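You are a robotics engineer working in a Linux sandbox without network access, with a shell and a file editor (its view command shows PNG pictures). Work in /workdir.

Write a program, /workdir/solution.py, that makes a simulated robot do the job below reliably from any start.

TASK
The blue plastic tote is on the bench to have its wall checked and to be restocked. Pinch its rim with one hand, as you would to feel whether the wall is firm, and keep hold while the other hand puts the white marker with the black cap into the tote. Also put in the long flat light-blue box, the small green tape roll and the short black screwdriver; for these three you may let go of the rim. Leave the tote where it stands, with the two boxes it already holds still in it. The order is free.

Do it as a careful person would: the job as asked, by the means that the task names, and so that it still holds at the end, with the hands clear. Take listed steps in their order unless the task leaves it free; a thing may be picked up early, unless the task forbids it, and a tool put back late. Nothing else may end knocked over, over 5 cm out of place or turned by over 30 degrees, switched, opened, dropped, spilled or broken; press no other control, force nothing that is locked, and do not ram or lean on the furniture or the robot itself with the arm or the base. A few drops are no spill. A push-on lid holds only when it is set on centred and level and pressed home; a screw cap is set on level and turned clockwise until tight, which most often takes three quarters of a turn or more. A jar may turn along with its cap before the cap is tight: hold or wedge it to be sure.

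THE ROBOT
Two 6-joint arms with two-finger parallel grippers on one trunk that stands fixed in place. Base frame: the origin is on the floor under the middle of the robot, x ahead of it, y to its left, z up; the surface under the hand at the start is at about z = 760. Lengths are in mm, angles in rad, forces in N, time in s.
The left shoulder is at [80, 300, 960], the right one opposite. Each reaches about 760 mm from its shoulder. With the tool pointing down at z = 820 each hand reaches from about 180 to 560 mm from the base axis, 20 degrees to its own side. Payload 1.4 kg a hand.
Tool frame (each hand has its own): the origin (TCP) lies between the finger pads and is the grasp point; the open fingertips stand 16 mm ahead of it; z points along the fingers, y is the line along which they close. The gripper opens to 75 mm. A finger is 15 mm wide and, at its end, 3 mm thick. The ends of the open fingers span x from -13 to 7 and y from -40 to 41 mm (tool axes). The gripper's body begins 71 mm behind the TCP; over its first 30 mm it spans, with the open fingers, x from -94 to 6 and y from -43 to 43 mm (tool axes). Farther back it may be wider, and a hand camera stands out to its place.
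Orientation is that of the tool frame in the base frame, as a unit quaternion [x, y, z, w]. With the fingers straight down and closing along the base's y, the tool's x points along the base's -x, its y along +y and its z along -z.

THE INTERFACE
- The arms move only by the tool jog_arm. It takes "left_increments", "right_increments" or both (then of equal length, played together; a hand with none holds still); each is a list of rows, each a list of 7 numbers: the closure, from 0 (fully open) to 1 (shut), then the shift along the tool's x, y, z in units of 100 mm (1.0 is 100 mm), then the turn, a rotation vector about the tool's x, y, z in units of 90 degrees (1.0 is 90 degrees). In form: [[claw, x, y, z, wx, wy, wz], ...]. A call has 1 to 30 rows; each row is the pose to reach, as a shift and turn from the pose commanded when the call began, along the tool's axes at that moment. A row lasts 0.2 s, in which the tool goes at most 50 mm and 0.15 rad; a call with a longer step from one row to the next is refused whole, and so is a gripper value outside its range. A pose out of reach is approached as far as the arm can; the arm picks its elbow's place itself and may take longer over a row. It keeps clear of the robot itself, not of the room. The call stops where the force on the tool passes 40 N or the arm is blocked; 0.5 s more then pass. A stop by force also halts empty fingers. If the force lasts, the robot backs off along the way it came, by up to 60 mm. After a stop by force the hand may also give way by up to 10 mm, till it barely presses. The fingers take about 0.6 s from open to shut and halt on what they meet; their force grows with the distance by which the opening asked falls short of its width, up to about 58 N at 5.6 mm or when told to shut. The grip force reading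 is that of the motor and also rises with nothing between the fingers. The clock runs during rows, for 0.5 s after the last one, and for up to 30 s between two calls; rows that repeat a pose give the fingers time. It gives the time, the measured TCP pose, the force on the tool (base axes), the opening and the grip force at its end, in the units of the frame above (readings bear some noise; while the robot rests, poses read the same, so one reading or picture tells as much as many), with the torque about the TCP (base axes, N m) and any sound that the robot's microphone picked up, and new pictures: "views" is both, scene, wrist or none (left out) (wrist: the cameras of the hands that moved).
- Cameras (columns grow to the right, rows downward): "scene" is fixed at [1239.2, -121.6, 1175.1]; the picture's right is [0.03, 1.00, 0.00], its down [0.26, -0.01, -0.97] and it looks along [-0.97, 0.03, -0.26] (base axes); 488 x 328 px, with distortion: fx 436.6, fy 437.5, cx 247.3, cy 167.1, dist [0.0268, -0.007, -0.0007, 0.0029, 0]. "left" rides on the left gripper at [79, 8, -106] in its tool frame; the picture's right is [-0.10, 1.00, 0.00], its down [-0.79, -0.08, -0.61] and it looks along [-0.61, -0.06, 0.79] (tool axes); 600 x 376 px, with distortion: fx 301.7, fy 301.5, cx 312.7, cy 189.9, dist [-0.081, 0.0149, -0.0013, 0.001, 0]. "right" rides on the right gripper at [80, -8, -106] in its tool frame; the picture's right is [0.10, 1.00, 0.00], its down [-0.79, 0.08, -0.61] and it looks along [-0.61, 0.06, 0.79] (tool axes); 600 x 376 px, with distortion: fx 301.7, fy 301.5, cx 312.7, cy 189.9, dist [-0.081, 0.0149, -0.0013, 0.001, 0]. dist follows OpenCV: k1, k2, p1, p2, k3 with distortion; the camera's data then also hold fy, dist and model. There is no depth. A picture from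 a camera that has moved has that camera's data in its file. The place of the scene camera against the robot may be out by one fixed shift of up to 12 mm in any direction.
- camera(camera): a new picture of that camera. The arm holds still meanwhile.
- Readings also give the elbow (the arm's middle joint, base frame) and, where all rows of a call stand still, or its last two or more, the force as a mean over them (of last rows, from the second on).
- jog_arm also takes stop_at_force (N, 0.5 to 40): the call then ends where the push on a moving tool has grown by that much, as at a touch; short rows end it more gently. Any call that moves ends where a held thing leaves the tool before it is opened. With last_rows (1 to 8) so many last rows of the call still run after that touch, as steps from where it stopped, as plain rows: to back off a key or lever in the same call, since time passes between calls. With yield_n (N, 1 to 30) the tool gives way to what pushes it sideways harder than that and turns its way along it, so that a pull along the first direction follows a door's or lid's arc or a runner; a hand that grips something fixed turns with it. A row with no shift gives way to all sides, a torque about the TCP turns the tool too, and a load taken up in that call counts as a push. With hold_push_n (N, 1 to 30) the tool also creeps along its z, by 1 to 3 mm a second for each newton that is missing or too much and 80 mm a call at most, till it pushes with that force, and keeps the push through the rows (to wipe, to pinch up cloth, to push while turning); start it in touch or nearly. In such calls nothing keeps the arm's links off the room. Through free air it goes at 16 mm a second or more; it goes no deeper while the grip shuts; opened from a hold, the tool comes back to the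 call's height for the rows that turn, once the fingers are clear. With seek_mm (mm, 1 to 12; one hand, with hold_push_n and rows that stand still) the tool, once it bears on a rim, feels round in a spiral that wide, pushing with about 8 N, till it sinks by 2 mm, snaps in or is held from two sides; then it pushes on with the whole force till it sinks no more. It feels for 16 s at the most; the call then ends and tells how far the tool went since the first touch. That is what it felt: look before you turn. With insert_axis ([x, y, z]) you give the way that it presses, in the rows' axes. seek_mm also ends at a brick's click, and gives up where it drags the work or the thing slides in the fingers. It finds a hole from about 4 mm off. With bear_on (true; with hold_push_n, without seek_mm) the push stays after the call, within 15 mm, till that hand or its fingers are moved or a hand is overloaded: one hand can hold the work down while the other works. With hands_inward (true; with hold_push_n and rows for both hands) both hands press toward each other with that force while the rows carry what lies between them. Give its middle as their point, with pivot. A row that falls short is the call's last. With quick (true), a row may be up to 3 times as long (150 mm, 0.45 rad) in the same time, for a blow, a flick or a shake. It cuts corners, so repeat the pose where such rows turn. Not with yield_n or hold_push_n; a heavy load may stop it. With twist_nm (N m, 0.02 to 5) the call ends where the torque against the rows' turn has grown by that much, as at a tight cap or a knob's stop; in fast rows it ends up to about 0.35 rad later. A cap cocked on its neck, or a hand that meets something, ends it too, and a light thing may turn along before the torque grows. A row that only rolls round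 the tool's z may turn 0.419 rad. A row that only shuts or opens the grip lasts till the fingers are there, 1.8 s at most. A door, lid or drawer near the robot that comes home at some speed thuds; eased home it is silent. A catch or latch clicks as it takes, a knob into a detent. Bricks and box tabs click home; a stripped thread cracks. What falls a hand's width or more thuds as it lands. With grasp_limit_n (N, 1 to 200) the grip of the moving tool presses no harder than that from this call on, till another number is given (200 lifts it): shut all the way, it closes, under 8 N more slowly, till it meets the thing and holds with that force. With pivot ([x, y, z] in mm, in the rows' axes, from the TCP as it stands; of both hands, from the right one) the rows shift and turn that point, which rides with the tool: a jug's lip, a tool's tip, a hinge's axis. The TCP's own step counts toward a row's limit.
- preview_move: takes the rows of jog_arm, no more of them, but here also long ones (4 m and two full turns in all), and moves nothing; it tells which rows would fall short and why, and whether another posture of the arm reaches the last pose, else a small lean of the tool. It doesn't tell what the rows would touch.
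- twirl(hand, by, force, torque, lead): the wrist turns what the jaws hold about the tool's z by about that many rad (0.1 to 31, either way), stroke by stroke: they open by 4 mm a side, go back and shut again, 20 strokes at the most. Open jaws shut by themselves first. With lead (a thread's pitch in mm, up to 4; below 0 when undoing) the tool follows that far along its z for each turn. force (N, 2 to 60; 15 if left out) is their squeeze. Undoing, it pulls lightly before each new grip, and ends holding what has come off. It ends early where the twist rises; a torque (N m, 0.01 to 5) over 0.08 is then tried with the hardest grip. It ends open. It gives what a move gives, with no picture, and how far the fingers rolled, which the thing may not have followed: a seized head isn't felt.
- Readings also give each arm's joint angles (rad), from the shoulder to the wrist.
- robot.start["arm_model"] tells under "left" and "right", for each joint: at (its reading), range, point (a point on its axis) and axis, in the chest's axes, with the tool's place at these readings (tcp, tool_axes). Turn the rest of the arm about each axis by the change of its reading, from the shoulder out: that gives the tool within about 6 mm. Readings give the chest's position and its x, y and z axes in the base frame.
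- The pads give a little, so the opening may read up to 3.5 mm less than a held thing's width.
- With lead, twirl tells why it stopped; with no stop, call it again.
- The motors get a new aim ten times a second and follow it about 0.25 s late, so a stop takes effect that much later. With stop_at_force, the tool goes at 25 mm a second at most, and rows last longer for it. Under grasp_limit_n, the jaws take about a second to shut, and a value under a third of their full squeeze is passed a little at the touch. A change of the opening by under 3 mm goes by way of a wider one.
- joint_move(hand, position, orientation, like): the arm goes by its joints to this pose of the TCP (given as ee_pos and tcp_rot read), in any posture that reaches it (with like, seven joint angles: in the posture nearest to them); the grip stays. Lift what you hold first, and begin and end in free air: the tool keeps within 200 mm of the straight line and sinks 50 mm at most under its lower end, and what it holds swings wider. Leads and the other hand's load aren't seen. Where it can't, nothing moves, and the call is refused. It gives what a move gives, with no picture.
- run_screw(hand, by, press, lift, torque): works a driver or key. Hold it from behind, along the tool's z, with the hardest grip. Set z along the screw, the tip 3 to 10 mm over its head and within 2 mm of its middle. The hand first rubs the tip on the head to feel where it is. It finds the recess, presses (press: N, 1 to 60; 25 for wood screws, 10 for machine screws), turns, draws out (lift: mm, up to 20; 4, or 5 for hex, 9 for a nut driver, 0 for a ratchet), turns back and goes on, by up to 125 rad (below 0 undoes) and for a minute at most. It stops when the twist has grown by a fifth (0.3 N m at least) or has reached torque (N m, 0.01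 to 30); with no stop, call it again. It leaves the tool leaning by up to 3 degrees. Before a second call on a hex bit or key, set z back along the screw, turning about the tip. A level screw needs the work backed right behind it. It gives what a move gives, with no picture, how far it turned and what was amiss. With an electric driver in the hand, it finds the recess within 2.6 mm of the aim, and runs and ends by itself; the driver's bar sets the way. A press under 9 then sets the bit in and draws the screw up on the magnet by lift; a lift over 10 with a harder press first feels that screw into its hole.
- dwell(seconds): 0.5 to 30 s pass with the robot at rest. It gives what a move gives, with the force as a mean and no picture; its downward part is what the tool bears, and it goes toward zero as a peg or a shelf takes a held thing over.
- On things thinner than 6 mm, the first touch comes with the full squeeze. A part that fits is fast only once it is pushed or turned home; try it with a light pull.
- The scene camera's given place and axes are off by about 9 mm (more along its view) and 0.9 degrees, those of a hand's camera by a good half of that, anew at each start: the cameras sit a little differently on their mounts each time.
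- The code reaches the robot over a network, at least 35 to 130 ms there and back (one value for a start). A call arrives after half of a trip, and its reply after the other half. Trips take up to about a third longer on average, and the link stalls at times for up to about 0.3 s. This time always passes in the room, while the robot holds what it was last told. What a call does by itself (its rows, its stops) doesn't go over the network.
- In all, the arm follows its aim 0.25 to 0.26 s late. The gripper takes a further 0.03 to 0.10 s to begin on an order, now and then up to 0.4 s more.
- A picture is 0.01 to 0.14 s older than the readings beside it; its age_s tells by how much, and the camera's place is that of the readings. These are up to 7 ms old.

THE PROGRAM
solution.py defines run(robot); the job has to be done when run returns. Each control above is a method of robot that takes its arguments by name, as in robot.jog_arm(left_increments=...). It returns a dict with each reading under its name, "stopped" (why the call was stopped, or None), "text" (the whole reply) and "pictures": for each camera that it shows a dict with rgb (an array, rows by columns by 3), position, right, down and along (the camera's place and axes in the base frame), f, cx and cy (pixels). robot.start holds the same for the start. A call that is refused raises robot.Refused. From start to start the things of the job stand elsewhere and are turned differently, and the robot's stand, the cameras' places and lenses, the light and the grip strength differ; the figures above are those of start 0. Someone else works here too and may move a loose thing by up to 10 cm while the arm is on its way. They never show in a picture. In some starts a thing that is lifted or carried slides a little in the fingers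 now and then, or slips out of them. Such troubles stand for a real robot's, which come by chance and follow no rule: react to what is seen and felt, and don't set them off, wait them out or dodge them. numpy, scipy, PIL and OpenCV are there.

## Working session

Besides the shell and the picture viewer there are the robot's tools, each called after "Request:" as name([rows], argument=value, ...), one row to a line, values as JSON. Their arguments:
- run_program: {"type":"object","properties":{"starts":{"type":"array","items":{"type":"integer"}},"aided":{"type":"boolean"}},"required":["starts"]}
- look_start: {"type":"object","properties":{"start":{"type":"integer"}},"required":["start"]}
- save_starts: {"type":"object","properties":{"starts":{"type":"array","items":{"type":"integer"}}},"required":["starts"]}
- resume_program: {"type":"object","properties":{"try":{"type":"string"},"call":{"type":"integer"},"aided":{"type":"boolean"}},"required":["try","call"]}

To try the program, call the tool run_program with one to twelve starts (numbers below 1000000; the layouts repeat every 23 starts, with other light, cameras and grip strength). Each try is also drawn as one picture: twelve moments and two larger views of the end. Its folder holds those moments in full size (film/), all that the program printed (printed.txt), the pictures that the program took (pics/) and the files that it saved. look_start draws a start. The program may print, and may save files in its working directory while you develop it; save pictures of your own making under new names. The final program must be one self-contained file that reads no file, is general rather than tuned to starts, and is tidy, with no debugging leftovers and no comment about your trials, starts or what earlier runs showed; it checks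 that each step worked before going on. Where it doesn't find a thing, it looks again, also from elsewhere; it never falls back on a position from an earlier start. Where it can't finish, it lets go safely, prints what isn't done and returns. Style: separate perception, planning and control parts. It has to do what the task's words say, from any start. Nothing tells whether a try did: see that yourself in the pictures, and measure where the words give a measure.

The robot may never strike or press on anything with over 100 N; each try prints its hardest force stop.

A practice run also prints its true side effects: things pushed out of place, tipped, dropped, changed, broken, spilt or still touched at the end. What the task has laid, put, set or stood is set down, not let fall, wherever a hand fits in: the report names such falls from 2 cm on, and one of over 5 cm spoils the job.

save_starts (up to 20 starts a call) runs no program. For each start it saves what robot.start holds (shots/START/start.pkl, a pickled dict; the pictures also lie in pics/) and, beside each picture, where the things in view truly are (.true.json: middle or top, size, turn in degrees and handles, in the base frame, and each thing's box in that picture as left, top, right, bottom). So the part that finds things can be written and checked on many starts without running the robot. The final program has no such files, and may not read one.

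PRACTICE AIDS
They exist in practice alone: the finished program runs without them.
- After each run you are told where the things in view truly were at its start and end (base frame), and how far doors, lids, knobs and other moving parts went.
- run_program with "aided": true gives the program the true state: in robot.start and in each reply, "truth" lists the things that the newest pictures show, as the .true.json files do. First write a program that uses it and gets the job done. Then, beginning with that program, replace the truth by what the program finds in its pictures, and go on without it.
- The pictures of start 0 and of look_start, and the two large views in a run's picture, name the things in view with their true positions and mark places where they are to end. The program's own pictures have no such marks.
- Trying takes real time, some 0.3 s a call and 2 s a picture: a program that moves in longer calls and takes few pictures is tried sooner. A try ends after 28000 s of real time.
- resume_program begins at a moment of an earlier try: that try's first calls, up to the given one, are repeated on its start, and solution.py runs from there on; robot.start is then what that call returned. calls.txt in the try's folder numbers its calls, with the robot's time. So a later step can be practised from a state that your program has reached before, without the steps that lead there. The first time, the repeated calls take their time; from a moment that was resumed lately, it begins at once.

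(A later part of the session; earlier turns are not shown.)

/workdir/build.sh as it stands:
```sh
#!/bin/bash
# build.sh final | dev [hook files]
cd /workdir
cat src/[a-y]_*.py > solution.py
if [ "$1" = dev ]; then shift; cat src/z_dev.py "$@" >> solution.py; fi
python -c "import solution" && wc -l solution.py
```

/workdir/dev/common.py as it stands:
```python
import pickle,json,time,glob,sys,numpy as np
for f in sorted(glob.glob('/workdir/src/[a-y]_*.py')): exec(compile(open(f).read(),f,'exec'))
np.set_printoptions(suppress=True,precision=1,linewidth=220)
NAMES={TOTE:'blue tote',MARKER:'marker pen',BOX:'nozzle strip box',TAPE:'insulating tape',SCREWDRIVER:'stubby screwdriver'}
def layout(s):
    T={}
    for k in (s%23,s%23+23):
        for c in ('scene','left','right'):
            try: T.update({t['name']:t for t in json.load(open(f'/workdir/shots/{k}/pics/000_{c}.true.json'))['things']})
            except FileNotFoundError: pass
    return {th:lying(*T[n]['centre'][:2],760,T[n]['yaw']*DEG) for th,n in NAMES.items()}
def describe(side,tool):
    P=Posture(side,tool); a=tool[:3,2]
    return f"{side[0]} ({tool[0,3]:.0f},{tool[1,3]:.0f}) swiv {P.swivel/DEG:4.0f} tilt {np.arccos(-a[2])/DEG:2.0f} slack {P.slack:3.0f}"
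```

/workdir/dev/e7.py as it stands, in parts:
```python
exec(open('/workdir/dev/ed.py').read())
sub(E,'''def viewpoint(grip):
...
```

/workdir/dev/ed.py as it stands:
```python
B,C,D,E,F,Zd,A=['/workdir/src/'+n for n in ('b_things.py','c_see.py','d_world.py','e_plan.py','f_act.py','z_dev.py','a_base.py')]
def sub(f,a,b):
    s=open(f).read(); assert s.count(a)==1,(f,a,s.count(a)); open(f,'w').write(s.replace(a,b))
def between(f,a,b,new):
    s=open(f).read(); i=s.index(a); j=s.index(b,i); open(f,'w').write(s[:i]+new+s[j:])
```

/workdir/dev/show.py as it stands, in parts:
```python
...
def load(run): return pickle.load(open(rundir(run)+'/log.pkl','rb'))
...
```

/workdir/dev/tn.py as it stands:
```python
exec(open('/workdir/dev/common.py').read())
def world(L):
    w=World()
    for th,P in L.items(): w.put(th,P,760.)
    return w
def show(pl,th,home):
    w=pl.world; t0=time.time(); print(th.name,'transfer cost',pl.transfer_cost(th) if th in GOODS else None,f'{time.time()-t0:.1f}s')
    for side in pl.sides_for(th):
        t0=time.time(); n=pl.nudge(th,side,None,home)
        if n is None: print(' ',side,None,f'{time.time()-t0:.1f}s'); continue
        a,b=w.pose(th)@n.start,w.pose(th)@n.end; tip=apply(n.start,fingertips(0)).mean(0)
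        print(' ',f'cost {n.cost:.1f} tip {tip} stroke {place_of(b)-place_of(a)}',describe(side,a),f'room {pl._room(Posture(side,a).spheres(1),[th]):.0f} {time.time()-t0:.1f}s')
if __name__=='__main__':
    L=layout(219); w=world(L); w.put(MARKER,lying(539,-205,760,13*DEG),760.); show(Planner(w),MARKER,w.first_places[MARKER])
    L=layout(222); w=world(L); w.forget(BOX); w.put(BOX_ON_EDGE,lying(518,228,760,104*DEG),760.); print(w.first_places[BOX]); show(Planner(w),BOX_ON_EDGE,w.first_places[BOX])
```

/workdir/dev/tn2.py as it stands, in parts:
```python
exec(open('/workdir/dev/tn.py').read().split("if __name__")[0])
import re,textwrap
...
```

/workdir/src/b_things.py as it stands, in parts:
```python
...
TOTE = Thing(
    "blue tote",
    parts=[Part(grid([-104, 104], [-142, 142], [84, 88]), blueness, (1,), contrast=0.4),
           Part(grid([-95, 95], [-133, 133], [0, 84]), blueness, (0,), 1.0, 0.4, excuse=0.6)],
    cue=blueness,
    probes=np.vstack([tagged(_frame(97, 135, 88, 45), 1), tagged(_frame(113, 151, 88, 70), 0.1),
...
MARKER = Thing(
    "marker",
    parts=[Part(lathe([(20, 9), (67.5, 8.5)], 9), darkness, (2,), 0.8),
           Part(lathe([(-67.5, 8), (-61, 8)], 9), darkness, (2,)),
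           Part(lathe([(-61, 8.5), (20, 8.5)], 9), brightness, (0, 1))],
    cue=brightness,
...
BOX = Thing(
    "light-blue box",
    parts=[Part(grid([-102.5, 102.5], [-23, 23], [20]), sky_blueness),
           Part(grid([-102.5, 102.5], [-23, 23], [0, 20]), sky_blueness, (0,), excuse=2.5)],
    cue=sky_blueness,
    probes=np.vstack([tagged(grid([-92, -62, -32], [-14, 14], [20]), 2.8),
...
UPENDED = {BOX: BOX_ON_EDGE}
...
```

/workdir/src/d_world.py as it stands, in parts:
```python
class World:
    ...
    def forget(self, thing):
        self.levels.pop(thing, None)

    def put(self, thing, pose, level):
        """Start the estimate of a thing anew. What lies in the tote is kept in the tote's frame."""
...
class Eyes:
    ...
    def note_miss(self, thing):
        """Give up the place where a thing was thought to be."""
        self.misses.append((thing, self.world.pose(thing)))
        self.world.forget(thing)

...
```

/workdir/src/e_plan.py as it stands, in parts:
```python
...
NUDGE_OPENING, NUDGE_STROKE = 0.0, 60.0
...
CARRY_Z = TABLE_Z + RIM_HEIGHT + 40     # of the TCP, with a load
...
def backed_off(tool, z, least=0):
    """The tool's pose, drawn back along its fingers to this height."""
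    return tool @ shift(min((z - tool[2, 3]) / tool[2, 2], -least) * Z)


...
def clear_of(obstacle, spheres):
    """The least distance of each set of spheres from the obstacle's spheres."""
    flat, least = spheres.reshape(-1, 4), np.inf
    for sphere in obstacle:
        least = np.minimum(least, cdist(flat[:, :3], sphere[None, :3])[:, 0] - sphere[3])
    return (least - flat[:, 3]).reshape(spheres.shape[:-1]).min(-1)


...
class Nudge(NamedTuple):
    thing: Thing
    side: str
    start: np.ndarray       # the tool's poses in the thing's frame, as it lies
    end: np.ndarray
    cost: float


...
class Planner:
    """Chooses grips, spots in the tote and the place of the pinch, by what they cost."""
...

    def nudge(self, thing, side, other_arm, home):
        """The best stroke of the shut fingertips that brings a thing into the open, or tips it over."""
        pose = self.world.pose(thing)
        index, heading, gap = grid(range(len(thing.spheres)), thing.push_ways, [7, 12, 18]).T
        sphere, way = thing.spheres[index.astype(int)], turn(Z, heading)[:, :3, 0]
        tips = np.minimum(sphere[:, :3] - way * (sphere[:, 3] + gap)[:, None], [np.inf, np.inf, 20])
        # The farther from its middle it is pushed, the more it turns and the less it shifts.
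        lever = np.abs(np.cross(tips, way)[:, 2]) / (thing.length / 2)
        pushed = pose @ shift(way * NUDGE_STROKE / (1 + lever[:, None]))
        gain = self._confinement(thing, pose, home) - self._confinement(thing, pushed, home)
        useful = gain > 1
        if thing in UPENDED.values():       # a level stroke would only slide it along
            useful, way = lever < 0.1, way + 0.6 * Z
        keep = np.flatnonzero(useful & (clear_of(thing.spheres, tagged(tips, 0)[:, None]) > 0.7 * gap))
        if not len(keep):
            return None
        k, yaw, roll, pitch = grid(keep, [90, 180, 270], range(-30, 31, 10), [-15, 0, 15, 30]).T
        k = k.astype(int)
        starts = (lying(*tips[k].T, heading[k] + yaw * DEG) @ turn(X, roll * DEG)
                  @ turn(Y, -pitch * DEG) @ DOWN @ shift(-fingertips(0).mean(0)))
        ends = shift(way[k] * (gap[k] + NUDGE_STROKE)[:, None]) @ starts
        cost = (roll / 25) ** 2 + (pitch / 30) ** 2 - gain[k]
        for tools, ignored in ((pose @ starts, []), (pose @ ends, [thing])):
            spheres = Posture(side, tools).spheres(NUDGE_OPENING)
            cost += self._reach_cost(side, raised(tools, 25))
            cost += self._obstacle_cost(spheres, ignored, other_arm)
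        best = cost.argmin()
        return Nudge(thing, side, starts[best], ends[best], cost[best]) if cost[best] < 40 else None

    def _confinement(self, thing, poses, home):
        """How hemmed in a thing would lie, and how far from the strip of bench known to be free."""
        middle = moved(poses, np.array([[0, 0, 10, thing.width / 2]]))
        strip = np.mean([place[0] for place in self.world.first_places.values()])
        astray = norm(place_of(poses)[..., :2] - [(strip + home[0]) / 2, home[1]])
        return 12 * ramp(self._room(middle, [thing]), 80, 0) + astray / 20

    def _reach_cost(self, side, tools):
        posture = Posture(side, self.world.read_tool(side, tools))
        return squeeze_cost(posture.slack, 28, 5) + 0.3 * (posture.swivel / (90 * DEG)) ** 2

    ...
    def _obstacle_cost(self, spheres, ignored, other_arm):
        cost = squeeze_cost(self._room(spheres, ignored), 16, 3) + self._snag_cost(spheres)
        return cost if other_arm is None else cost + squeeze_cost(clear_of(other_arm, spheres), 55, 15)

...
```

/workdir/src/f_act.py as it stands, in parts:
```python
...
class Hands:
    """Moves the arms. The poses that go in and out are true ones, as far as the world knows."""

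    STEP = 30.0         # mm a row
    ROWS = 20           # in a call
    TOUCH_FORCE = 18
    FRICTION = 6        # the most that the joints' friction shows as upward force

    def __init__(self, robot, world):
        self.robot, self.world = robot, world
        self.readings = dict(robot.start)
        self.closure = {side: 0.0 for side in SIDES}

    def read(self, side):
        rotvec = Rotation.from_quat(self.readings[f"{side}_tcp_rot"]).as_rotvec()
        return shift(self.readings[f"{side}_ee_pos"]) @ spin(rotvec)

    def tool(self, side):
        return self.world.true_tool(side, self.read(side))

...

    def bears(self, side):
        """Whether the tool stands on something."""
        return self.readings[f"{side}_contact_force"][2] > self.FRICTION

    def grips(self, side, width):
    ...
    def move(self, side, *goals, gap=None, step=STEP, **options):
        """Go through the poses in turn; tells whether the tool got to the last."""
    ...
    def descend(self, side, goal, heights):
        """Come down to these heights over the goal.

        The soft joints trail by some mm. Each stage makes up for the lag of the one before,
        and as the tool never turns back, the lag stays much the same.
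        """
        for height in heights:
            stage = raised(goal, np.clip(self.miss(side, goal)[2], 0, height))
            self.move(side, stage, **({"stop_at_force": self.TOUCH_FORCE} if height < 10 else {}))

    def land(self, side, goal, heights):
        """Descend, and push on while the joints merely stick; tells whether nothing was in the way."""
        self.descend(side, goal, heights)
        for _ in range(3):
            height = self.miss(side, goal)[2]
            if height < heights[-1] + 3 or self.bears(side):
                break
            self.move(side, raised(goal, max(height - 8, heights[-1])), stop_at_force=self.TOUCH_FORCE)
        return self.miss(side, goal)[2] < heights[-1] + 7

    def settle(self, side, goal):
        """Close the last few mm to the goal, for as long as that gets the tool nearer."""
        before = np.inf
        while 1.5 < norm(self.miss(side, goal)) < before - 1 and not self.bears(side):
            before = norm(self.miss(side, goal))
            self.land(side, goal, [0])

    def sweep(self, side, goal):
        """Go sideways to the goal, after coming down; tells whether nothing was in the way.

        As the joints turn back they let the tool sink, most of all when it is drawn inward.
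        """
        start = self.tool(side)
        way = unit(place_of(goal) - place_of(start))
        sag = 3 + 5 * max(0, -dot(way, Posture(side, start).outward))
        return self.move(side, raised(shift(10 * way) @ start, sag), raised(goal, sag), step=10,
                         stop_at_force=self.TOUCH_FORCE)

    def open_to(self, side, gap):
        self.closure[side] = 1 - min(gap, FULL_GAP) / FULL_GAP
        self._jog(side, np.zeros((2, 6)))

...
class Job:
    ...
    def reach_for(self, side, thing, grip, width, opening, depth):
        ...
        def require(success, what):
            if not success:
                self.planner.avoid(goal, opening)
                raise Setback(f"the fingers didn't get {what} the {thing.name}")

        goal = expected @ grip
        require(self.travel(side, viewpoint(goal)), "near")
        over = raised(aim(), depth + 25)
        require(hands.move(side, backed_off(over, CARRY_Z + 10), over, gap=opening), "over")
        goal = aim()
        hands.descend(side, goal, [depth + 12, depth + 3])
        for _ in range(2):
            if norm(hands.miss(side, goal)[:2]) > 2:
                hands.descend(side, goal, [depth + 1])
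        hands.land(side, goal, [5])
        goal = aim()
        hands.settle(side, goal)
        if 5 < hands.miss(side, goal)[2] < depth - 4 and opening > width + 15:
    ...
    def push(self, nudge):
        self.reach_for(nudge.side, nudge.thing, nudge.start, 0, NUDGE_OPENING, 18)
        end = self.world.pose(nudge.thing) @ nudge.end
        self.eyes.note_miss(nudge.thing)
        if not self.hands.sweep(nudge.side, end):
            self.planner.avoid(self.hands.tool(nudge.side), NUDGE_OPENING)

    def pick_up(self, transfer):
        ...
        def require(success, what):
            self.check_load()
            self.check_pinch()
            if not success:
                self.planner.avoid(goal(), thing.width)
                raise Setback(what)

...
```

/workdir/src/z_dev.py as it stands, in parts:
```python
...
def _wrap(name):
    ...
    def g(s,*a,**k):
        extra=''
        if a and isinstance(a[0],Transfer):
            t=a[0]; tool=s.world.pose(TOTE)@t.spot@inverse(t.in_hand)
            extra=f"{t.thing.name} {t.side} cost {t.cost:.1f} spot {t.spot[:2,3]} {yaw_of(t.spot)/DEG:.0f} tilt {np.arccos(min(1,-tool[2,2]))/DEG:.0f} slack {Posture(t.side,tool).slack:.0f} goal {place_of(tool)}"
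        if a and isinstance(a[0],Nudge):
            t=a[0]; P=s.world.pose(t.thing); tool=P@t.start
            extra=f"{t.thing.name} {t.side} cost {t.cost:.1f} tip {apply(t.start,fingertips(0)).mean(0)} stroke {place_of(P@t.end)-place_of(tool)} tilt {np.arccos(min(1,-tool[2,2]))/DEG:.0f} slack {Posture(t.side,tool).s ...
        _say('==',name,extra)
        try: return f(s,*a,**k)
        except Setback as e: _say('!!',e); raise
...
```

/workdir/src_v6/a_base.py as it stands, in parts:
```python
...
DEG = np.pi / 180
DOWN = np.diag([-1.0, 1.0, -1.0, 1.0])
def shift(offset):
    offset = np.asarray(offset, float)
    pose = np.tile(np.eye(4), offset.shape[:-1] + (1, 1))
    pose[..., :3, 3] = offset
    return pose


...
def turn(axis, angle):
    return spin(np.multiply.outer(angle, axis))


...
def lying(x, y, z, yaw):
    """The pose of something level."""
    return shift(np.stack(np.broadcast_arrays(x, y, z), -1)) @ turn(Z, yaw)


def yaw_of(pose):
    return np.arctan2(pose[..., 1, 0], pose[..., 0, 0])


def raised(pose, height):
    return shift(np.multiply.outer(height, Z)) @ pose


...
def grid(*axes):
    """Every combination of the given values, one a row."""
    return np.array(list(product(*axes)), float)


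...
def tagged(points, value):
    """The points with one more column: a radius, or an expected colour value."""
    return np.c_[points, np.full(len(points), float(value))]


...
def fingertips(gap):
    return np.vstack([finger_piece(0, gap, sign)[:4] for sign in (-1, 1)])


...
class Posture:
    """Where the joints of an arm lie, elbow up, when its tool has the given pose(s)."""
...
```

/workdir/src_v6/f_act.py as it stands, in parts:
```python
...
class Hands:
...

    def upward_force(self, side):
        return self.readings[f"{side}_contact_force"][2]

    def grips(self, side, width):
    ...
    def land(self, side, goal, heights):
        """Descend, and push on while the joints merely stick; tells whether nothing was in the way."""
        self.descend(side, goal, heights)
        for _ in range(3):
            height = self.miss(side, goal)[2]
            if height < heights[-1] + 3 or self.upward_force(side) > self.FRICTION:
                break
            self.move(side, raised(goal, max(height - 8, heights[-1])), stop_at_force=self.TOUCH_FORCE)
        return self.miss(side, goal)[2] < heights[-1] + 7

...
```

```bash
cd /workdir && grep -B22 -A3 'slipped' runs/029_start334/trace.txt | cut -c1-190; python - <<'E'
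exec(open('/workdir/dev/show.py').read())
from collections import Counter
H=Counter()
for d in sorted(glob.glob('/workdir/runs/0*')):
    if int(d.split('/')[-1][:3]) not in (14,15,24,28,29): continue
    try: log=pickle.load(open(d+'/log.pkl','rb'))
    except Exception: continue
    for n,(k,r) in enumerate(log['calls']):
        h='left' if 'left_increments' in k else 'right'
        f=r[h+'_contact_force'][2]; H[int(f//2*2)]+=1
print(sorted(H.items()))
E
```

```text
   ADOPT marker q0.91 level 760 at [ 556. -333.  759.] 16 err [19. 10.] 1
      SEE marker at [ 555. -333.  760.] 16 err [18. 10.] 1 s0.94 w0.91 v1.00 l0.75 obs53
      SEE marker at [ 554. -331.  760.] 15 err [17. 12.] 0 s0.92 w0.88 v1.00 l0.73 obs55
      SEE marker at [ 554. -331.  760.] 15 err [17. 12.] 0 s0.93 w0.94 v1.00 l0.75 obs56
== plan 
== pick_up marker right cost 5.4 spot [ 2.5 -0. ] 90 tilt 29 slack 46 goal [552.1 -63.4 846.6]
  #84 t148.9 r n7 d[-155.5   -5.6   97. ]  -> [427.4, -358.0, 920.1] gap 75.0 ff 0.1 F [-6.8, 0.8, -1.9] 
      SEE marker at [ 555. -326.  760.] 16 err [18. 17.] 1 s0.93 w0.88 v1.00 l0.75 obs57
    obs57 right hand err [-19.   4.  -4.] [-1.2 -3.5 -0.7] change [-1.  2.  0.] [-0.8  0.4 -0.4] blue scre
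  #86 t151.6 r n6 d[-41.    0.4 130. ]  -> [510.6, -343.0, 815.1] gap 41.9 ff 0.1 F [-4.6, 0.1, -0.1] 
      SEE marker at [ 556. -325.  760.] 16 err [19. 18.] 1 s0.89 w0.82 v0.94 l0.55 obs58
    obs58 right hand err [-21.   9.  -1.] [-1.1 -3.3 -0.5] change [-1.  4.  2.] [0.  0.2 0. ] blue scre
  #88 t153.2 r n1 d[ 4.6 -2.9 11.7]  -> [514.8, -344.2, 805.6] gap 41.9 ff 0.1 F [-2.9, 1.0, 1.0] 
  #89 t154.0 r n1 d[ 7.9 -0.3  9.6]  -> [515.0, -346.1, 796.3] gap 41.9 ff 0.0 F [-2.8, 1.0, 2.3] 
  #90 t154.8 r n1 d[4.8 1.1 2.8]  -> [511.5, -346.3, 790.3] gap 41.9 ff 0.1 F [0.0, 0.8, 1.2] 
  #91 t155.8 r n1 d[ 4.7  1.3 11.4] F -> [512.2, -346.5, 779.0] gap 41.9 ff 0.1 F [1.0, 0.8, 1.8] 
      SEE marker at [ 556. -325.  760.] 16 err [19. 18.] 1 s0.94 w0.90 v1.00 l0.41 obs59
    obs59 right hand err [-23.  11.   0.] [-0.8 -3.3 -0.6] change [-1.  3.  1.] [ 0.3  0.1 -0.2] blue
  #93 t157.6 r n1 d[ 4.2 -1.5  4.4] F -> [509.6, -348.7, 774.1] gap 41.9 ff 0.0 F [0.2, 1.1, 1.7] 
  #94 t160.3 r n4 d[0. 0. 0.]  -> [510.4, -347.8, 773.3] gap 15.9 ff 21.4 F [-3.5, 0.7, 2.0] 
  #95 t162.0 r n5 d[ -49.3   -9.3 -116.9]  -> [508.6, -346.9, 887.4] gap 8.6 ff 0.1 F [1.7, -0.8, -2.0] 
  #97 t164.4 r n2 d[0. 0. 0.]  -> [508.5, -347.7, 887.5] gap 28.6 ff 0.0 F [0.0, 0.4, -0.6] 
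!! it has slipped out of the fingers
== put_back 
  #98 t165.2 r n1 d[-10.4  -1.9 -26.8]  -> [507.0, -348.3, 907.3] gap 28.6 ff 0.1 F [-3.5, 1.2, -4.5] 
  #99 t167.2 r n7 d[ 131.5   -0.6 -132.6]  -> [348.0, -386.9, 996.6] gap 74.9 ff 0.0 F [4.0, -1.0, 2.4] 
[(-8, 1), (-6, 158), (-4, 1719), (-2, 1864), (0, 3983), (2, 1772), (4, 90), (6, 18), (8, 1), (10, 2), (24, 2), (32, 1)]
```

```bash
cd /workdir && python - <<'E'
exec(open('/workdir/dev/ed.py').read())
sub(F,'''    def bears(self, side):
        """Whether the tool stands on something."""
        return self.readings[f"{side}_contact_force"][2] > self.FRICTION
''','''    def upward_force(self, side):
        return self.readings[f"{side}_contact_force"][2]
''')
sub(F,"or self.bears(side):","or self.upward_force(side) > self.FRICTION:")
sub(F," and not self.bears(side):",":")
sub(F,'''    FRICTION = 6        # the most that the joints' friction shows as upward force
''','''    FRICTION = 6        # the upward force that the joints' friction may show
    BEARING = 10        # the upward force from which the tool surely stands on something
''')
sub(F,'''        for height in heights:
            stage =''','''        for height in heights:
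            if self.upward_force(side) > self.BEARING:
                break
            stage =''')
sub(F,'''        require(hands.move(side, backed_off(over, CARRY_Z + 10), over, gap=opening), "over")
''','''        hands.open_to(side, opening)
        require(hands.move(side, backed_off(over, CARRY_Z + 10), over), "over")
''')
E
grep -n 'gap=' src/f_act.py; cat > dev/tn3.py <<'E'
exec(open('/workdir/dev/tn.py').read().split("if __name__")[0])
L=layout(334); w=world(L); w.forget(MARKER); w.put(TOTE,lying(539,-60,760,0),760.); w.put(BOX,lying(576,96,760,0),760.); show(Planner(w),BOX,w.first_places[BOX])
L=layout(322); w=world(L); print(L[TOTE][:2,3],yaw_of(L[TOTE])/DEG); w.put(MARKER,lying(403,-217,760,-8*DEG),760.); show(Planner(w),MARKER,w.first_places[MARKER])
E
python dev/tn3.py
```

```text
54:    def move(self, side, *goals, gap=None, step=STEP, **options):
235:        return self.hands.move(side, goal, gap=FULL_GAP)
light-blue box transfer cost 100.0 0.1s
  left None 1.1s
  right None 1.1s
[ 455. -116.] 76.99999999999999
marker transfer cost 100.0 0.1s
  right None 1.3s
  left None 1.3s
```

```bash
cd /workdir && rm -rf src_v7 && cp -r src src_v7 && python - <<'E'
exec(open('/workdir/dev/ed.py').read())
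between(E,'''    def nudge(self''','''    def _confinement(''','''    def nudge(self, thing, side, other_arm, home):
        """The best stroke of the shut fingertips that brings a thing into the open, or tips it over.

        Where they can't get behind it, they press on its top and drag it.
        """
        pose = self.world.pose(thing)
        rows = [(*sphere, heading, gap, drag) for sphere in thing.spheres for heading in thing.push_ways
                for gap, drag in ((7, 0), (12, 0), (18, 0), (7, 1))]
        *centre, radius, heading, gap, drag = np.transpose(rows)
        way = turn(Z, heading)[:, :3, 0]
        toward = np.where(drag[:, None], -Z, way)
        tips = np.transpose(centre) - toward * (radius + gap)[:, None]
        # The farther from its middle it is pushed, the more it turns and the less it shifts.
        lever = np.abs(np.cross(tips, way)[:, 2]) / (thing.length / 2)
        pushed = pose @ shift(way * NUDGE_STROKE / (1 + lever[:, None]))
        gain = self._confinement(thing, pose, home) - self._confinement(thing, pushed, home)
        useful = gain > 1
        if thing in UPENDED.values():       # a level stroke would only slide it along
            useful, way, tips[:, 2] = (lever < 0.1) & (drag == 0), way + 0.7 * Z, 20
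        keep = np.flatnonzero(useful & (clear_of(thing.spheres, tagged(tips, 0)[:, None]) > 0.7 * gap))
        if not len(keep):
            return None
        k, yaw, roll, pitch = grid(keep, [90, 180, 270], range(-30, 31, 10), [-15, 0, 15, 30]).T
        k = k.astype(int)
        starts = (lying(*tips[k].T, heading[k] + yaw * DEG) @ turn(X, roll * DEG)
                  @ turn(Y, -pitch * DEG) @ DOWN @ shift(-fingertips(0).mean(0)))
        ends = shift(toward[k] * gap[k, None] + way[k] * NUDGE_STROKE) @ starts
        cost = (roll / 25) ** 2 + (pitch / 30) ** 2 + 10 * drag[k] - gain[k]
        for tools, ignored in ((pose @ starts, []), (pose @ ends, [thing])):
            spheres = Posture(side, tools).spheres(NUDGE_OPENING)
            cost += self._reach_cost(side, raised(tools, 25))
            cost += self._obstacle_cost(spheres, ignored, other_arm)
        best = cost.argmin()
        nudge = Nudge(thing, side, starts[best], ends[best], bool(drag[k[best]]))
        return nudge if cost[best] < 40 else None

''')
sub(E,'''    end: np.ndarray
    cost: float
''','''    end: np.ndarray
    drags: bool
''')
sub(F,'''        self.eyes.note_miss(nudge.thing)
''','''        self.eyes.note_miss(nudge.thing)
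        if nudge.drags:
            self.hands.press(nudge.side)
''')
sub(F,'''    def sweep(self''','''    def press(self, side):
        """Bear lightly on what is just under the tool; the soft joints keep it up through the next move."""
        self.move(side, raised(self.tool(side), -27), step=10, stop_at_force=self.TOUCH_FORCE)

    def sweep(self''')
sub(Zd,"{t.side} cost {t.cost:.1f} tip","{t.side} drags {t.drags} tip")
E
sed -i 's/cost {n.cost:.1f}/drags {n.drags}/' dev/tn.py; python dev/tn3.py; python dev/tn.py; grep -n 'plan\|SABOT' runs/029_start334/trace.txt | head; sed -n 1,3p runs/029_start334/calls.txt; grep -n -B3 '== plan' runs/029_start334/trace.txt | sed -n 14,36p | cut -c1-120;  grep -n -B4 '== pinch_rim' runs/028_start322/trace.txt | head -20 | cut -c1-120
```

```text
light-blue box transfer cost 100.0 0.1s
  drags True tip [-13.1  12.   29. ] stroke [ 0. 60. -7.] l (560,113) swiv   20 tilt 25 slack  26 room 22 2.2s
  right None 2.1s
[ 455. -116.] 76.99999999999999
marker transfer cost 100.0 0.1s
  drags True tip [ 0.  0. 25.] stroke [ -8.4 -59.4  -7. ] r (400,-222) swiv  -17 tilt 25 slack  94 room 2 2.0s
  left None 2.0s
marker transfer cost 100.0 0.1s
  drags False tip [-59.  21.   9.] stroke [ 16.2 -70.2   0. ] r (476,-206) swiv    5 tilt 33 slack  97 room 2 1.8s
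  left None 1.8s
[496. 229. 760.]
light-blue box on its edge transfer cost None 0.0s
  drags False tip [ -0. -29.  20.] stroke [-75.7 -18.9  42. ] l (545,238) swiv  -68 tilt 15 slack  33 room 95 0.1s
  right None 0.1s
64:SABOTAGE marker [ 519.  -279.8  760. ] [537.0, -343.0, 768.0] 15.0
84:SABOTAGE light-blue box [568.9 194.2 760. ] [576.0, 93.0, 770.0] 180.0
98:SABOTAGE failed the screwdriver isn't seen where it was
118:== plan 
135:== plan 
167:== plan 
204:== plan 
245:== plan 
269:== plan 
293:== plan 
1 1.0 s jog_arm
2 2.7 s jog_arm
3 3.5 s jog_arm
167:== plan 
--
201-  #132 t212.9 l n2 d[0. 0. 0.]  -> [491.2, 71.9, 848.6] gap 37.9 ff 0.2 F [1.3, 0.8, 0.6] 
202-  #133 t214.0 l n3 d[-27.7  -5.3 -70.5]  -> [491.4, 71.4, 915.6] gap 37.9 ff 0.1 F [-1.5, 2.1, -4.0] 
203-  #134 t217.0 l n12 d[ 163.8  244.6 -160.5]  -> [290.9, 326.5, 1004.0] gap 75.0 ff 0.0 F [4.2, -1.3, 2.6] 
204:== plan 
--
242-      SEE light-bl at [586. 110. 760.] 1 err [10. 17.] 1 s0.98 w0.91 v0.42 l0.36 obs75
243-      SEE light-bl at [586. 111. 760.] 1 err [10. 18.] 1 s0.99 w1.00 v0.66 l0.37 obs76
244-      SEE light-bl at [585. 112. 760.] 1 err [ 9. 19.] 1 s0.94 w0.86 v0.64 l0.33 obs77
245:== plan 
--
266-      SEE light-bl at [587. 111. 760.] 1 err [11. 18.] 1 s0.98 w0.91 v0.41 l0.50 obs91
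267-      SEE light-bl at [585. 112. 760.] 1 err [ 9. 19.] 1 s0.99 w1.00 v0.66 l0.39 obs92
268-      SEE light-bl at [585. 112. 760.] 1 err [ 9. 19.] 1 s0.80 w0.80 v0.64 l0.41 obs93
269:== plan 
--
290-      SEE light-bl at [585. 110. 760.] 1 err [ 9. 17.] 1 s0.97 w0.91 v0.35 l0.30 obs99
291-      SEE light-bl at [585. 111. 760.] 1 err [ 9. 18.] 1 s0.98 w0.89 v0.66 l0.44 obs100
292-      SEE light-bl at [585. 111. 760.] 1 err [ 9. 18.] 1 s0.91 w0.93 v0.64 l0.34 obs101
293:== plan 
--
314-      SEE light-bl at [606. 105. 760.] -179 err [30. 12.] 1 s0.87 w0.64 v0.44 l0.30 obs107
97-  #57 t105.3 l n12 d[ -3.4 102.3  -5.2] F -> [433.1, 269.6, 782.9] gap 0.2 ff 45.0 F [-5.1, -0.5, 2.8] 
98-  #58 t106.9 l n5 d[  -0.9   -2.  -136.7]  -> [439.1, 268.5, 909.7] gap 0.2 ff 44.4 F [-1.1, -0.7, -2.7] 
99-  #59 t110.6 l n16 d[  64.4 -170.   -74. ]  -> [275.8, 334.2, 998.5] gap 75.0 ff 0.0 F [4.4, 0.1, 3.7] 
100-SABOTAGE tape roll [411.8 270.7 760. ] [467.0, 276.0, 769.0] -69.0
101:== pinch_rim 
--
146-      n/a marker at [ 413. -217.  760.] -8 err [10. -1.] -0 s0.94 w1.00 v0.15 l0.93 obs57
147-      SEE marker at [ 412. -219.  760.] -8 err [ 9. -3.] -0 s0.94 w0.96 v0.48 l0.98 obs58
148-      SEE marker at [ 413. -218.  760.] -8 err [10. -2.] -0 s0.97 w1.00 v0.54 l0.93 obs59
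149-      SEE marker at [ 413. -218.  760.] -8 err [10. -2.] -0 s0.91 w0.88 v0.58 l0.94 obs60
150:== pinch_rim 
--
160-      n/a marker at [ 412. -219.  760.] -8 err [ 9. -3.] -0 s0.90 w0.94 v0.17 l0.86 obs61
161-      SEE marker at [ 412. -218.  760.] -8 err [ 9. -2.] -0 s0.97 w1.00 v0.50 l0.98 obs62
162-      SEE marker at [ 413. -217.  760.] -8 err [10. -1.] -0 s0.97 w1.00 v0.51 l1.00 obs63
163-      SEE marker at [ 413. -218.  760.] -8 err [10. -2.] -0 s0.97 w1.00 v0.56 l0.96 obs64
164:== pinch_rim 
--
316-  #207 t338.9 r n1 d[ 25.9  -1.5 -11.1]  -> [466.6, -169.5, 934.8] gap 74.9 ff 0.1 F [10.4, 3.5, 2.0] 
317-      SEE screwdri at [ 477. -168.  826.] -162 err [11. -1.] -1 s0.94 w0.73 v0.91 l0.64 obs93
```

```bash
cd /workdir && sed -n 92,102p runs/029_start334/trace.txt | cut -c1-130; ./build.sh dev
```

```text
  #54 t96.0 r n1 d[ 2.9  0.  17.6]  -> [539.6, -390.6, 807.9] gap 0.0 ff 45.9 F [-7.3, 2.6, 0.5] 
  #55 t96.8 r n1 d[-2.5 -2.   8.8]  -> [540.3, -392.1, 799.0] gap 0.0 ff 45.2 F [-4.3, 1.3, 2.2] 
  #56 t98.0 r n1 d[-0.8 -3.3 15.8] F -> [539.7, -393.2, 783.8] gap 0.0 ff 44.8 F [-1.3, 0.7, 1.9] 
      no  screwdri at [ 563. -361.  760.] -161 err [15.  9.] -1 s0.47 w0.19 v1.00 l0.57 obs48
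    obs48 right hand err [-2. 16. -7.] [-3.7 -0.5 -0.2] change [-0.  0. -0.] [ 0. -0.  0.]
!! the screwdriver isn't seen where it was
SABOTAGE failed the screwdriver isn't seen where it was
== pinch_rim 
  #58 t106.9 r n5 d[   8.6    4.9 -132.5]  -> [524.6, -388.3, 901.5] gap 0.0 ff 45.8 F [2.4, -0.7, -1.4] 
  #59 t107.7 r n1 d[  7.1  -8.2 -15.4]  -> [517.1, -385.9, 919.0] gap 0.0 ff 45.3 F [-1.5, 2.2, -0.7] 
  #60 t110.9 r n13 d[ 122.3 -214.   -94.6]  -> [267.9, -347.6, 999.0] gap 75.0 ff 0.1 F [2.2, -0.5, 2.0] 
1866 solution.py
```

Request:
resume_program(try="028_start322", call=60, aided=true)

```text
start 322: the program ran to its end; ended at 346 s after 164 calls; force stops 0; side effects: none; picture: runs/030_start322/film.png
truly, at the start (base frame, mm): marker pen middle [432.0, -302.0, 769.0], turned 20.0 degrees; blue tote middle [455.0, -116.0, 804.0], turned 77.0 degrees; nozzle strip box middle [526.0, 177.0, 770.0], turned 100.0 degrees; insulating tape middle [405.0, 265.0, 769.0], turned -84.0 degrees; stubby screwdriver middle [498.0, -407.0, 776.0], turned -164.0 degrees; filter box middle [435.0, -156.0, 795.0], turned 167.0 degrees; swab box middle [465.0, -74.0, 795.0], turned 167.0 degrees; lint-free foam pad middle [635.0, -375.0, 776.0]; blue print button middle [685.0, -262.0, 788.0], slid to -0.0 (shut 0.0, open 4.0); cartridge drawer middle [480.0, -140.0, 609.0], slid to 0.0 (shut 0.0, open 340.0); ink cartridge middle [727.0, 210.0, 835.0], turned -90.0 degrees; proof printer power switch middle [750.0, -262.0, 790.0], turned to 90.0 degrees (shut 0.0, open 90.0); bench scale tare button middle [634.0, -575.0, 779.0], slid to -0.0 (shut 0.0, open 2.0); lab beaker middle [770.0, -380.0, 807.0], turned -90.0 degrees; bench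 scale middle [720.0, -520.0, 769.0], turned -90.0 degrees; proof head middle [792.0, 210.0, 865.0], slid to 0.0 (shut 0.0, open 350.0)
truly, at the end (base frame, mm): marker pen middle [474.0, -120.0, 833.0], turned -13.0 degrees; blue tote middle [455.0, -116.0, 804.0], turned 77.0 degrees; nozzle strip box middle [461.0, -69.0, 836.0], turned -14.0 degrees; insulating tape middle [382.0, -148.0, 835.0], turned -140.0 degrees; stubby screwdriver middle [489.0, -170.0, 842.0], turned 168.0 degrees; filter box middle [436.0, -155.0, 795.0], turned 167.0 degrees; swab box middle [465.0, -74.0, 795.0], turned 167.0 degrees; lint-free foam pad middle [635.0, -375.0, 776.0]; tool drawer middle [480.0, 310.0, 609.0], slid to 0.0 (shut 0.0, open 340.0)
truly, parts that move: blue print button slides from 0 (shut) to 4 (open) mm: -0 at the start, -0 to -0 on the way, -0 at the end; cartridge drawer slides from 0 (shut) to 340 (open) mm: 0 at the start, 0 to 0 on the way, 0 at the end; proof printer power switch turns from 0 (shut) to 90 (open) degrees: 90 at the start, 90 to 90 on the way, 90 at the end; bench scale tare button slides from 0 (shut) to 2 (open) mm: -0 at the start, -0 to -0 on the way, -0 at the end; proof head slides from 0 (shut) to 350 (open) mm: 0 at the start, 0 to 0 on the way, 0 at the end; tool drawer slides from 0 (shut) to 340 (open) mm: 0 at the start, 0 to 0 on the way, 0 at the end; tape drawer slides from 0 (shut) to 340 (open) mm: 0 at the start, 0 to 0 on the way, 0 at the end
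marker: it had to be pushed clear
The marker is in the tote.
The light-blue box is in the tote.
The tape roll is in the tote.
The screwdriver is in the tote.
```

Request:
resume_program(try="029_start334", call=60, aided=true)

```text
start 334: the program ran to its end; ended at 542 s after 288 calls; force stops 0; side effects: none; picture: runs/031_start334/film.png
truly, at the start (base frame, mm): marker pen middle [505.0, -289.0, 769.0], turned 11.0 degrees; blue tote middle [540.0, -50.0, 804.0], turned 0.0 degrees; nozzle strip box middle [572.0, 171.0, 770.0], turned 162.0 degrees; insulating tape middle [623.0, 471.0, 769.0], turned -37.0 degrees; stubby screwdriver middle [548.0, -370.0, 776.0], turned -159.0 degrees; filter box middle [497.0, -40.0, 795.0], turned 90.0 degrees; tool drawer middle [530.0, 310.0, 609.0], slid to 0.0 (shut 0.0, open 340.0); lint-free foam pad middle [685.0, -375.0, 776.0]; swab box middle [583.0, -50.0, 795.0], turned 90.0 degrees; cartridge drawer middle [530.0, -140.0, 609.0], slid to 0.0 (shut 0.0, open 340.0); blue print button middle [735.0, -262.0, 788.0], slid to -0.0 (shut 0.0, open 4.0); ink cartridge middle [777.0, 210.0, 835.0], turned -90.0 degrees; proof printer power switch middle [800.0, -262.0, 790.0], turned to 90.0 degrees (shut 0.0, open 90.0); tape drawer middle [530.0, -590.0, 609.0], slid to 0.0 (shut 0.0, open 340.0); lab beaker middle [820.0, -380.0, 807.0], turned -90.0 degrees; bench scale middle [770.0, -520.0, 769.0], turned -90.0 degrees
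truly, at the end (base frame, mm): marker pen middle [600.0, -79.0, 835.0], turned 90.0 degrees; blue tote middle [539.0, -62.0, 804.0], turned -1.0 degrees; nozzle strip box middle [487.0, -61.0, 836.0], turned 89.0 degrees; insulating tape middle [549.0, 2.0, 835.0], turned -46.0 degrees; stubby screwdriver middle [549.0, -102.0, 842.0], turned -89.0 degrees; filter box middle [496.0, -51.0, 795.0], turned 89.0 degrees
truly, parts that move: tool drawer slides from 0 (shut) to 340 (open) mm: 0 at the start, 0 to 0 on the way, 0 at the end; cartridge drawer slides from 0 (shut) to 340 (open) mm: 0 at the start, 0 to 0 on the way, 0 at the end; blue print button slides from 0 (shut) to 4 (open) mm: -0 at the start, -0 to -0 on the way, -0 at the end; proof printer power switch turns from 0 (shut) to 90 (open) degrees: 90 at the start, 90 to 90 on the way, 90 at the end; tape drawer slides from 0 (shut) to 340 (open) mm: 0 at the start, 0 to 0 on the way, 0 at the end; proof head slides from 0 (shut) to 350 (open) mm: 0 at the start, 0 to 0 on the way, 0 at the end; bench scale tare button slides from 0 (shut) to 2 (open) mm: -0 at the start, -0 to -0 on the way, -0 at the end; cleaner spray bottle trigger turns from 0 (shut) to 20 (open) degrees: -0 at the start, -0 to -0 on the way, -0 at the end
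marker: the fingers didn't get down round the marker
marker: it has slipped out of the fingers
marker: it has slipped out of the fingers
light-blue box: it had to be pushed clear
The marker is in the tote.
The light-blue box is in the tote.
The tape roll is in the tote.
The screwdriver is in the tote.
```

```bash
cd /workdir && for r in 030_start322 031_start334; do grep -A24 '== push' runs/$r/trace.txt | grep -v 'hand err' | cut -c1-170; done
```

```text
== push marker right drags True tip [ 0.  0. 25.] stroke [ -8.9 -59.3  -7. ] tilt 25 slack 102 goal [ 408.2 -223.9  799.9]
  #19 t152.1 r n6 d[-51.2  82.4  86.4]  -> [347.0, -264.3, 927.6] gap 75.1 ff 0.1 F [-3.4, 0.1, 0.3] 
      SEE marker at [ 411. -219.  760.] -8 err [ 8. -3.] -0 s0.95 w0.97 v0.44 l0.18 obs40
  #21 t154.3 r n2 d[0. 0. 0.]  -> [346.2, -263.5, 925.5] gap 0.1 ff 44.7 F [-0.1, -1.5, -0.1] 
  #22 t155.8 r n5 d[-18.8  19.2 110.5]  -> [399.4, -215.4, 838.1] gap 0.1 ff 44.2 F [-0.6, -0.9, 2.1] 
      SEE marker at [ 412. -218.  760.] -8 err [ 9. -2.] -0 s0.98 w1.00 v0.38 l0.51 obs41
  #24 t157.5 r n1 d[ 2.  -9.7 10.9]  -> [398.4, -217.0, 823.8] gap 0.1 ff 44.6 F [0.2, -0.1, 2.1] 
  #25 t158.2 r n1 d[ 0.7 -6.2  6.7]  -> [397.0, -219.4, 815.6] gap 0.1 ff 43.9 F [0.1, 0.8, 2.1] 
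  #26 t159.4 r n1 d[ 1.9 -6.5 14.7] F -> [398.2, -221.7, 799.9] gap 0.1 ff 44.6 F [3.6, 0.2, 0.2] 
      SEE marker at [ 413. -217.  760.] -8 err [10. -1.] -0 s0.96 w0.96 v0.50 l0.29 obs42
  #28 t161.1 r n1 d[-0.7 -1.1  5.5] F -> [401.3, -222.7, 793.8] gap 0.1 ff 44.7 F [-0.8, 1.0, 2.4] 
  #29 t161.9 r n1 d[ 1.5  1.1 -0.5] F -> [399.2, -222.1, 793.2] gap 0.1 ff 44.6 F [-1.0, -0.1, 0.7] 
  #30 t163.5 r n3 d[ 5.6 -9.6 24.3] F -> [403.1, -217.2, 776.0] gap 0.1 ff 44.7 F [1.1, -2.3, 6.9] 
  #31 t166.7 r n8 d[ -8.8 -50.9 -38.6] F -> [383.8, -280.6, 778.7] gap 0.1 ff 44.5 F [4.0, 0.0, -3.3] 
== put_back 
  #32 t168.2 r n5 d[ -26.6   45.5 -129.8]  -> [385.4, -279.8, 917.0] gap 0.1 ff 44.6 F [-0.8, 0.3, -2.4] 
  #33 t170.1 r n6 d[  -6.7  -71.  -102.4]  -> [357.2, -376.6, 996.0] gap 74.8 ff 0.1 F [-0.5, -0.6, -1.7] 
  #35 t172.5 r n5 d[103.2 -22.3 -64.3]  -> [237.5, -395.8, 1003.8] gap 74.8 ff 0.1 F [-0.2, -0.8, 0.8] 
  #37 t175.6 r n9 d[ 33.6 195.5 -12.1]  -> [265.7, -202.4, 1009.0] gap 74.8 ff 0.2 F [-2.8, -2.7, -4.9] 
  #39 t178.1 r n6 d[ 74.1 -55.5 -10.1]  -> [238.0, -282.3, 994.5] gap 74.8 ff 0.0 F [4.1, 0.8, 3.4] 
  #41 t180.0 r n3 d[-35.  -52.9   8.2]  -> [267.2, -338.0, 992.2] gap 74.8 ff 0.0 F [-3.3, 2.2, -3.9] 
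   DISCOVER marker | q0.95 s0.98 w1.00 v1.00 l0.93 at [ 397. -292.  758.] -9 err [10.  0.] -0 | q0.15 s0.39 w0.40 v0.68 l0.49 at [ 493. -316.  759.] 163 err [106. -24.] -
== push light-blue box left drags True tip [-13.1  12.   29. ] stroke [-0.7 60.  -7. ] tilt 25 slack 26 goal [563.7 126.8 803.9]
  #158 t359.3 l n10 d[-211.6 -164.3  125.4]  -> [512.4, 155.9, 935.0] gap 74.9 ff 0.1 F [-9.9, 2.3, -2.8] 
      SEE light-bl at [584. 116. 760.] 1 err [ 8. 22.] 1 s0.99 w1.00 v0.54 l0.51 obs65
  #160 t365.5 l n2 d[0. 0. 0.]  -> [512.6, 154.7, 934.6] gap 0.2 ff 0.0 F [-4.7, 1.2, -1.6] 
  #161 t367.1 l n5 d[-21.3  -8.4 110.6]  -> [561.8, 106.5, 847.5] gap 0.2 ff 0.0 F [-3.9, 2.0, 1.4] 
      SEE light-bl at [578. 122. 760.] 1 err [ 2. 28.] 1 s0.96 w0.75 v0.42 l0.37 obs66
  #163 t368.8 l n1 d[ 6.3  8.4 10. ]  -> [560.7, 107.4, 832.6] gap 0.2 ff 0.1 F [-4.7, 1.7, -0.1] 
  #164 t369.6 l n1 d[4.  5.5 5.2]  -> [558.3, 108.4, 823.3] gap 0.2 ff 0.0 F [3.1, -0.5, 1.4] 
  #165 t370.8 l n1 d[ 3.6  7.5 12. ] F -> [560.0, 110.6, 814.8] gap 0.2 ff 0.1 F [-1.2, 0.5, 1.2] 
  #166 t371.6 l n1 d[3.4 2.2 4.8] F -> [558.0, 110.6, 809.0] gap 0.2 ff 0.0 F [-2.7, 0.0, 1.5] 
      SEE light-bl at [577. 121. 760.] 1 err [ 1. 27.] 1 s0.99 w1.00 v0.31 l0.10 obs67
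  #168 t373.3 l n1 d[ 0.5 -0.5  4.6] F -> [556.8, 110.4, 801.7] gap 0.2 ff 0.1 F [-6.7, 2.3, 0.7] 
  #169 t374.9 l n3 d[ 6.9 10.3 23.8] F -> [558.2, 109.2, 799.5] gap 0.2 ff 0.0 F [-3.7, 1.7, 8.6] 
  #170 t377.9 l n7 d[ -7.   54.1 -24.6] F -> [561.6, 146.4, 799.6] gap 0.2 ff 0.0 F [6.7, -2.8, 5.3] 
== put_back 
  #171 t379.5 l n5 d[ -34.4  -58.3 -107.4]  -> [561.7, 157.6, 897.4] gap 0.2 ff 0.0 F [-6.8, 0.5, -2.2] 
  #172 t380.3 l n1 d[ -1.7  -9.9 -26.6]  -> [555.4, 158.6, 918.4] gap 0.2 ff 0.0 F [-8.3, 0.1, -3.3] 
  #173 t383.1 l n10 d[ 148.   154.6 -190.5]  -> [370.7, 360.6, 1003.3] gap 74.6 ff 0.0 F [-0.7, -0.9, -1.7] 
  #175 t385.4 l n5 d[ 99.   22.8 -68.7]  -> [254.5, 390.1, 1006.1] gap 74.6 ff 0.0 F [3.7, 2.2, 2.4] 
  #177 t388.6 l n9 d[  25.2 -205.7  -12.9]  -> [275.1, 187.3, 1015.9] gap 74.6 ff 0.1 F [-2.5, 1.8, -5.0] 
  #179 t391.4 l n7 d[ 78.9  54.3 -14.5]  -> [249.8, 273.2, 999.7] gap 74.6 ff 0.1 F [-1.3, -1.0, -0.4] 
  #181 t393.3 l n3 d[-31.8  56.   11.1]  -> [282.0, 326.7, 991.6] gap 74.6 ff 0.0 F [-3.4, -1.4, -2.9] 
```

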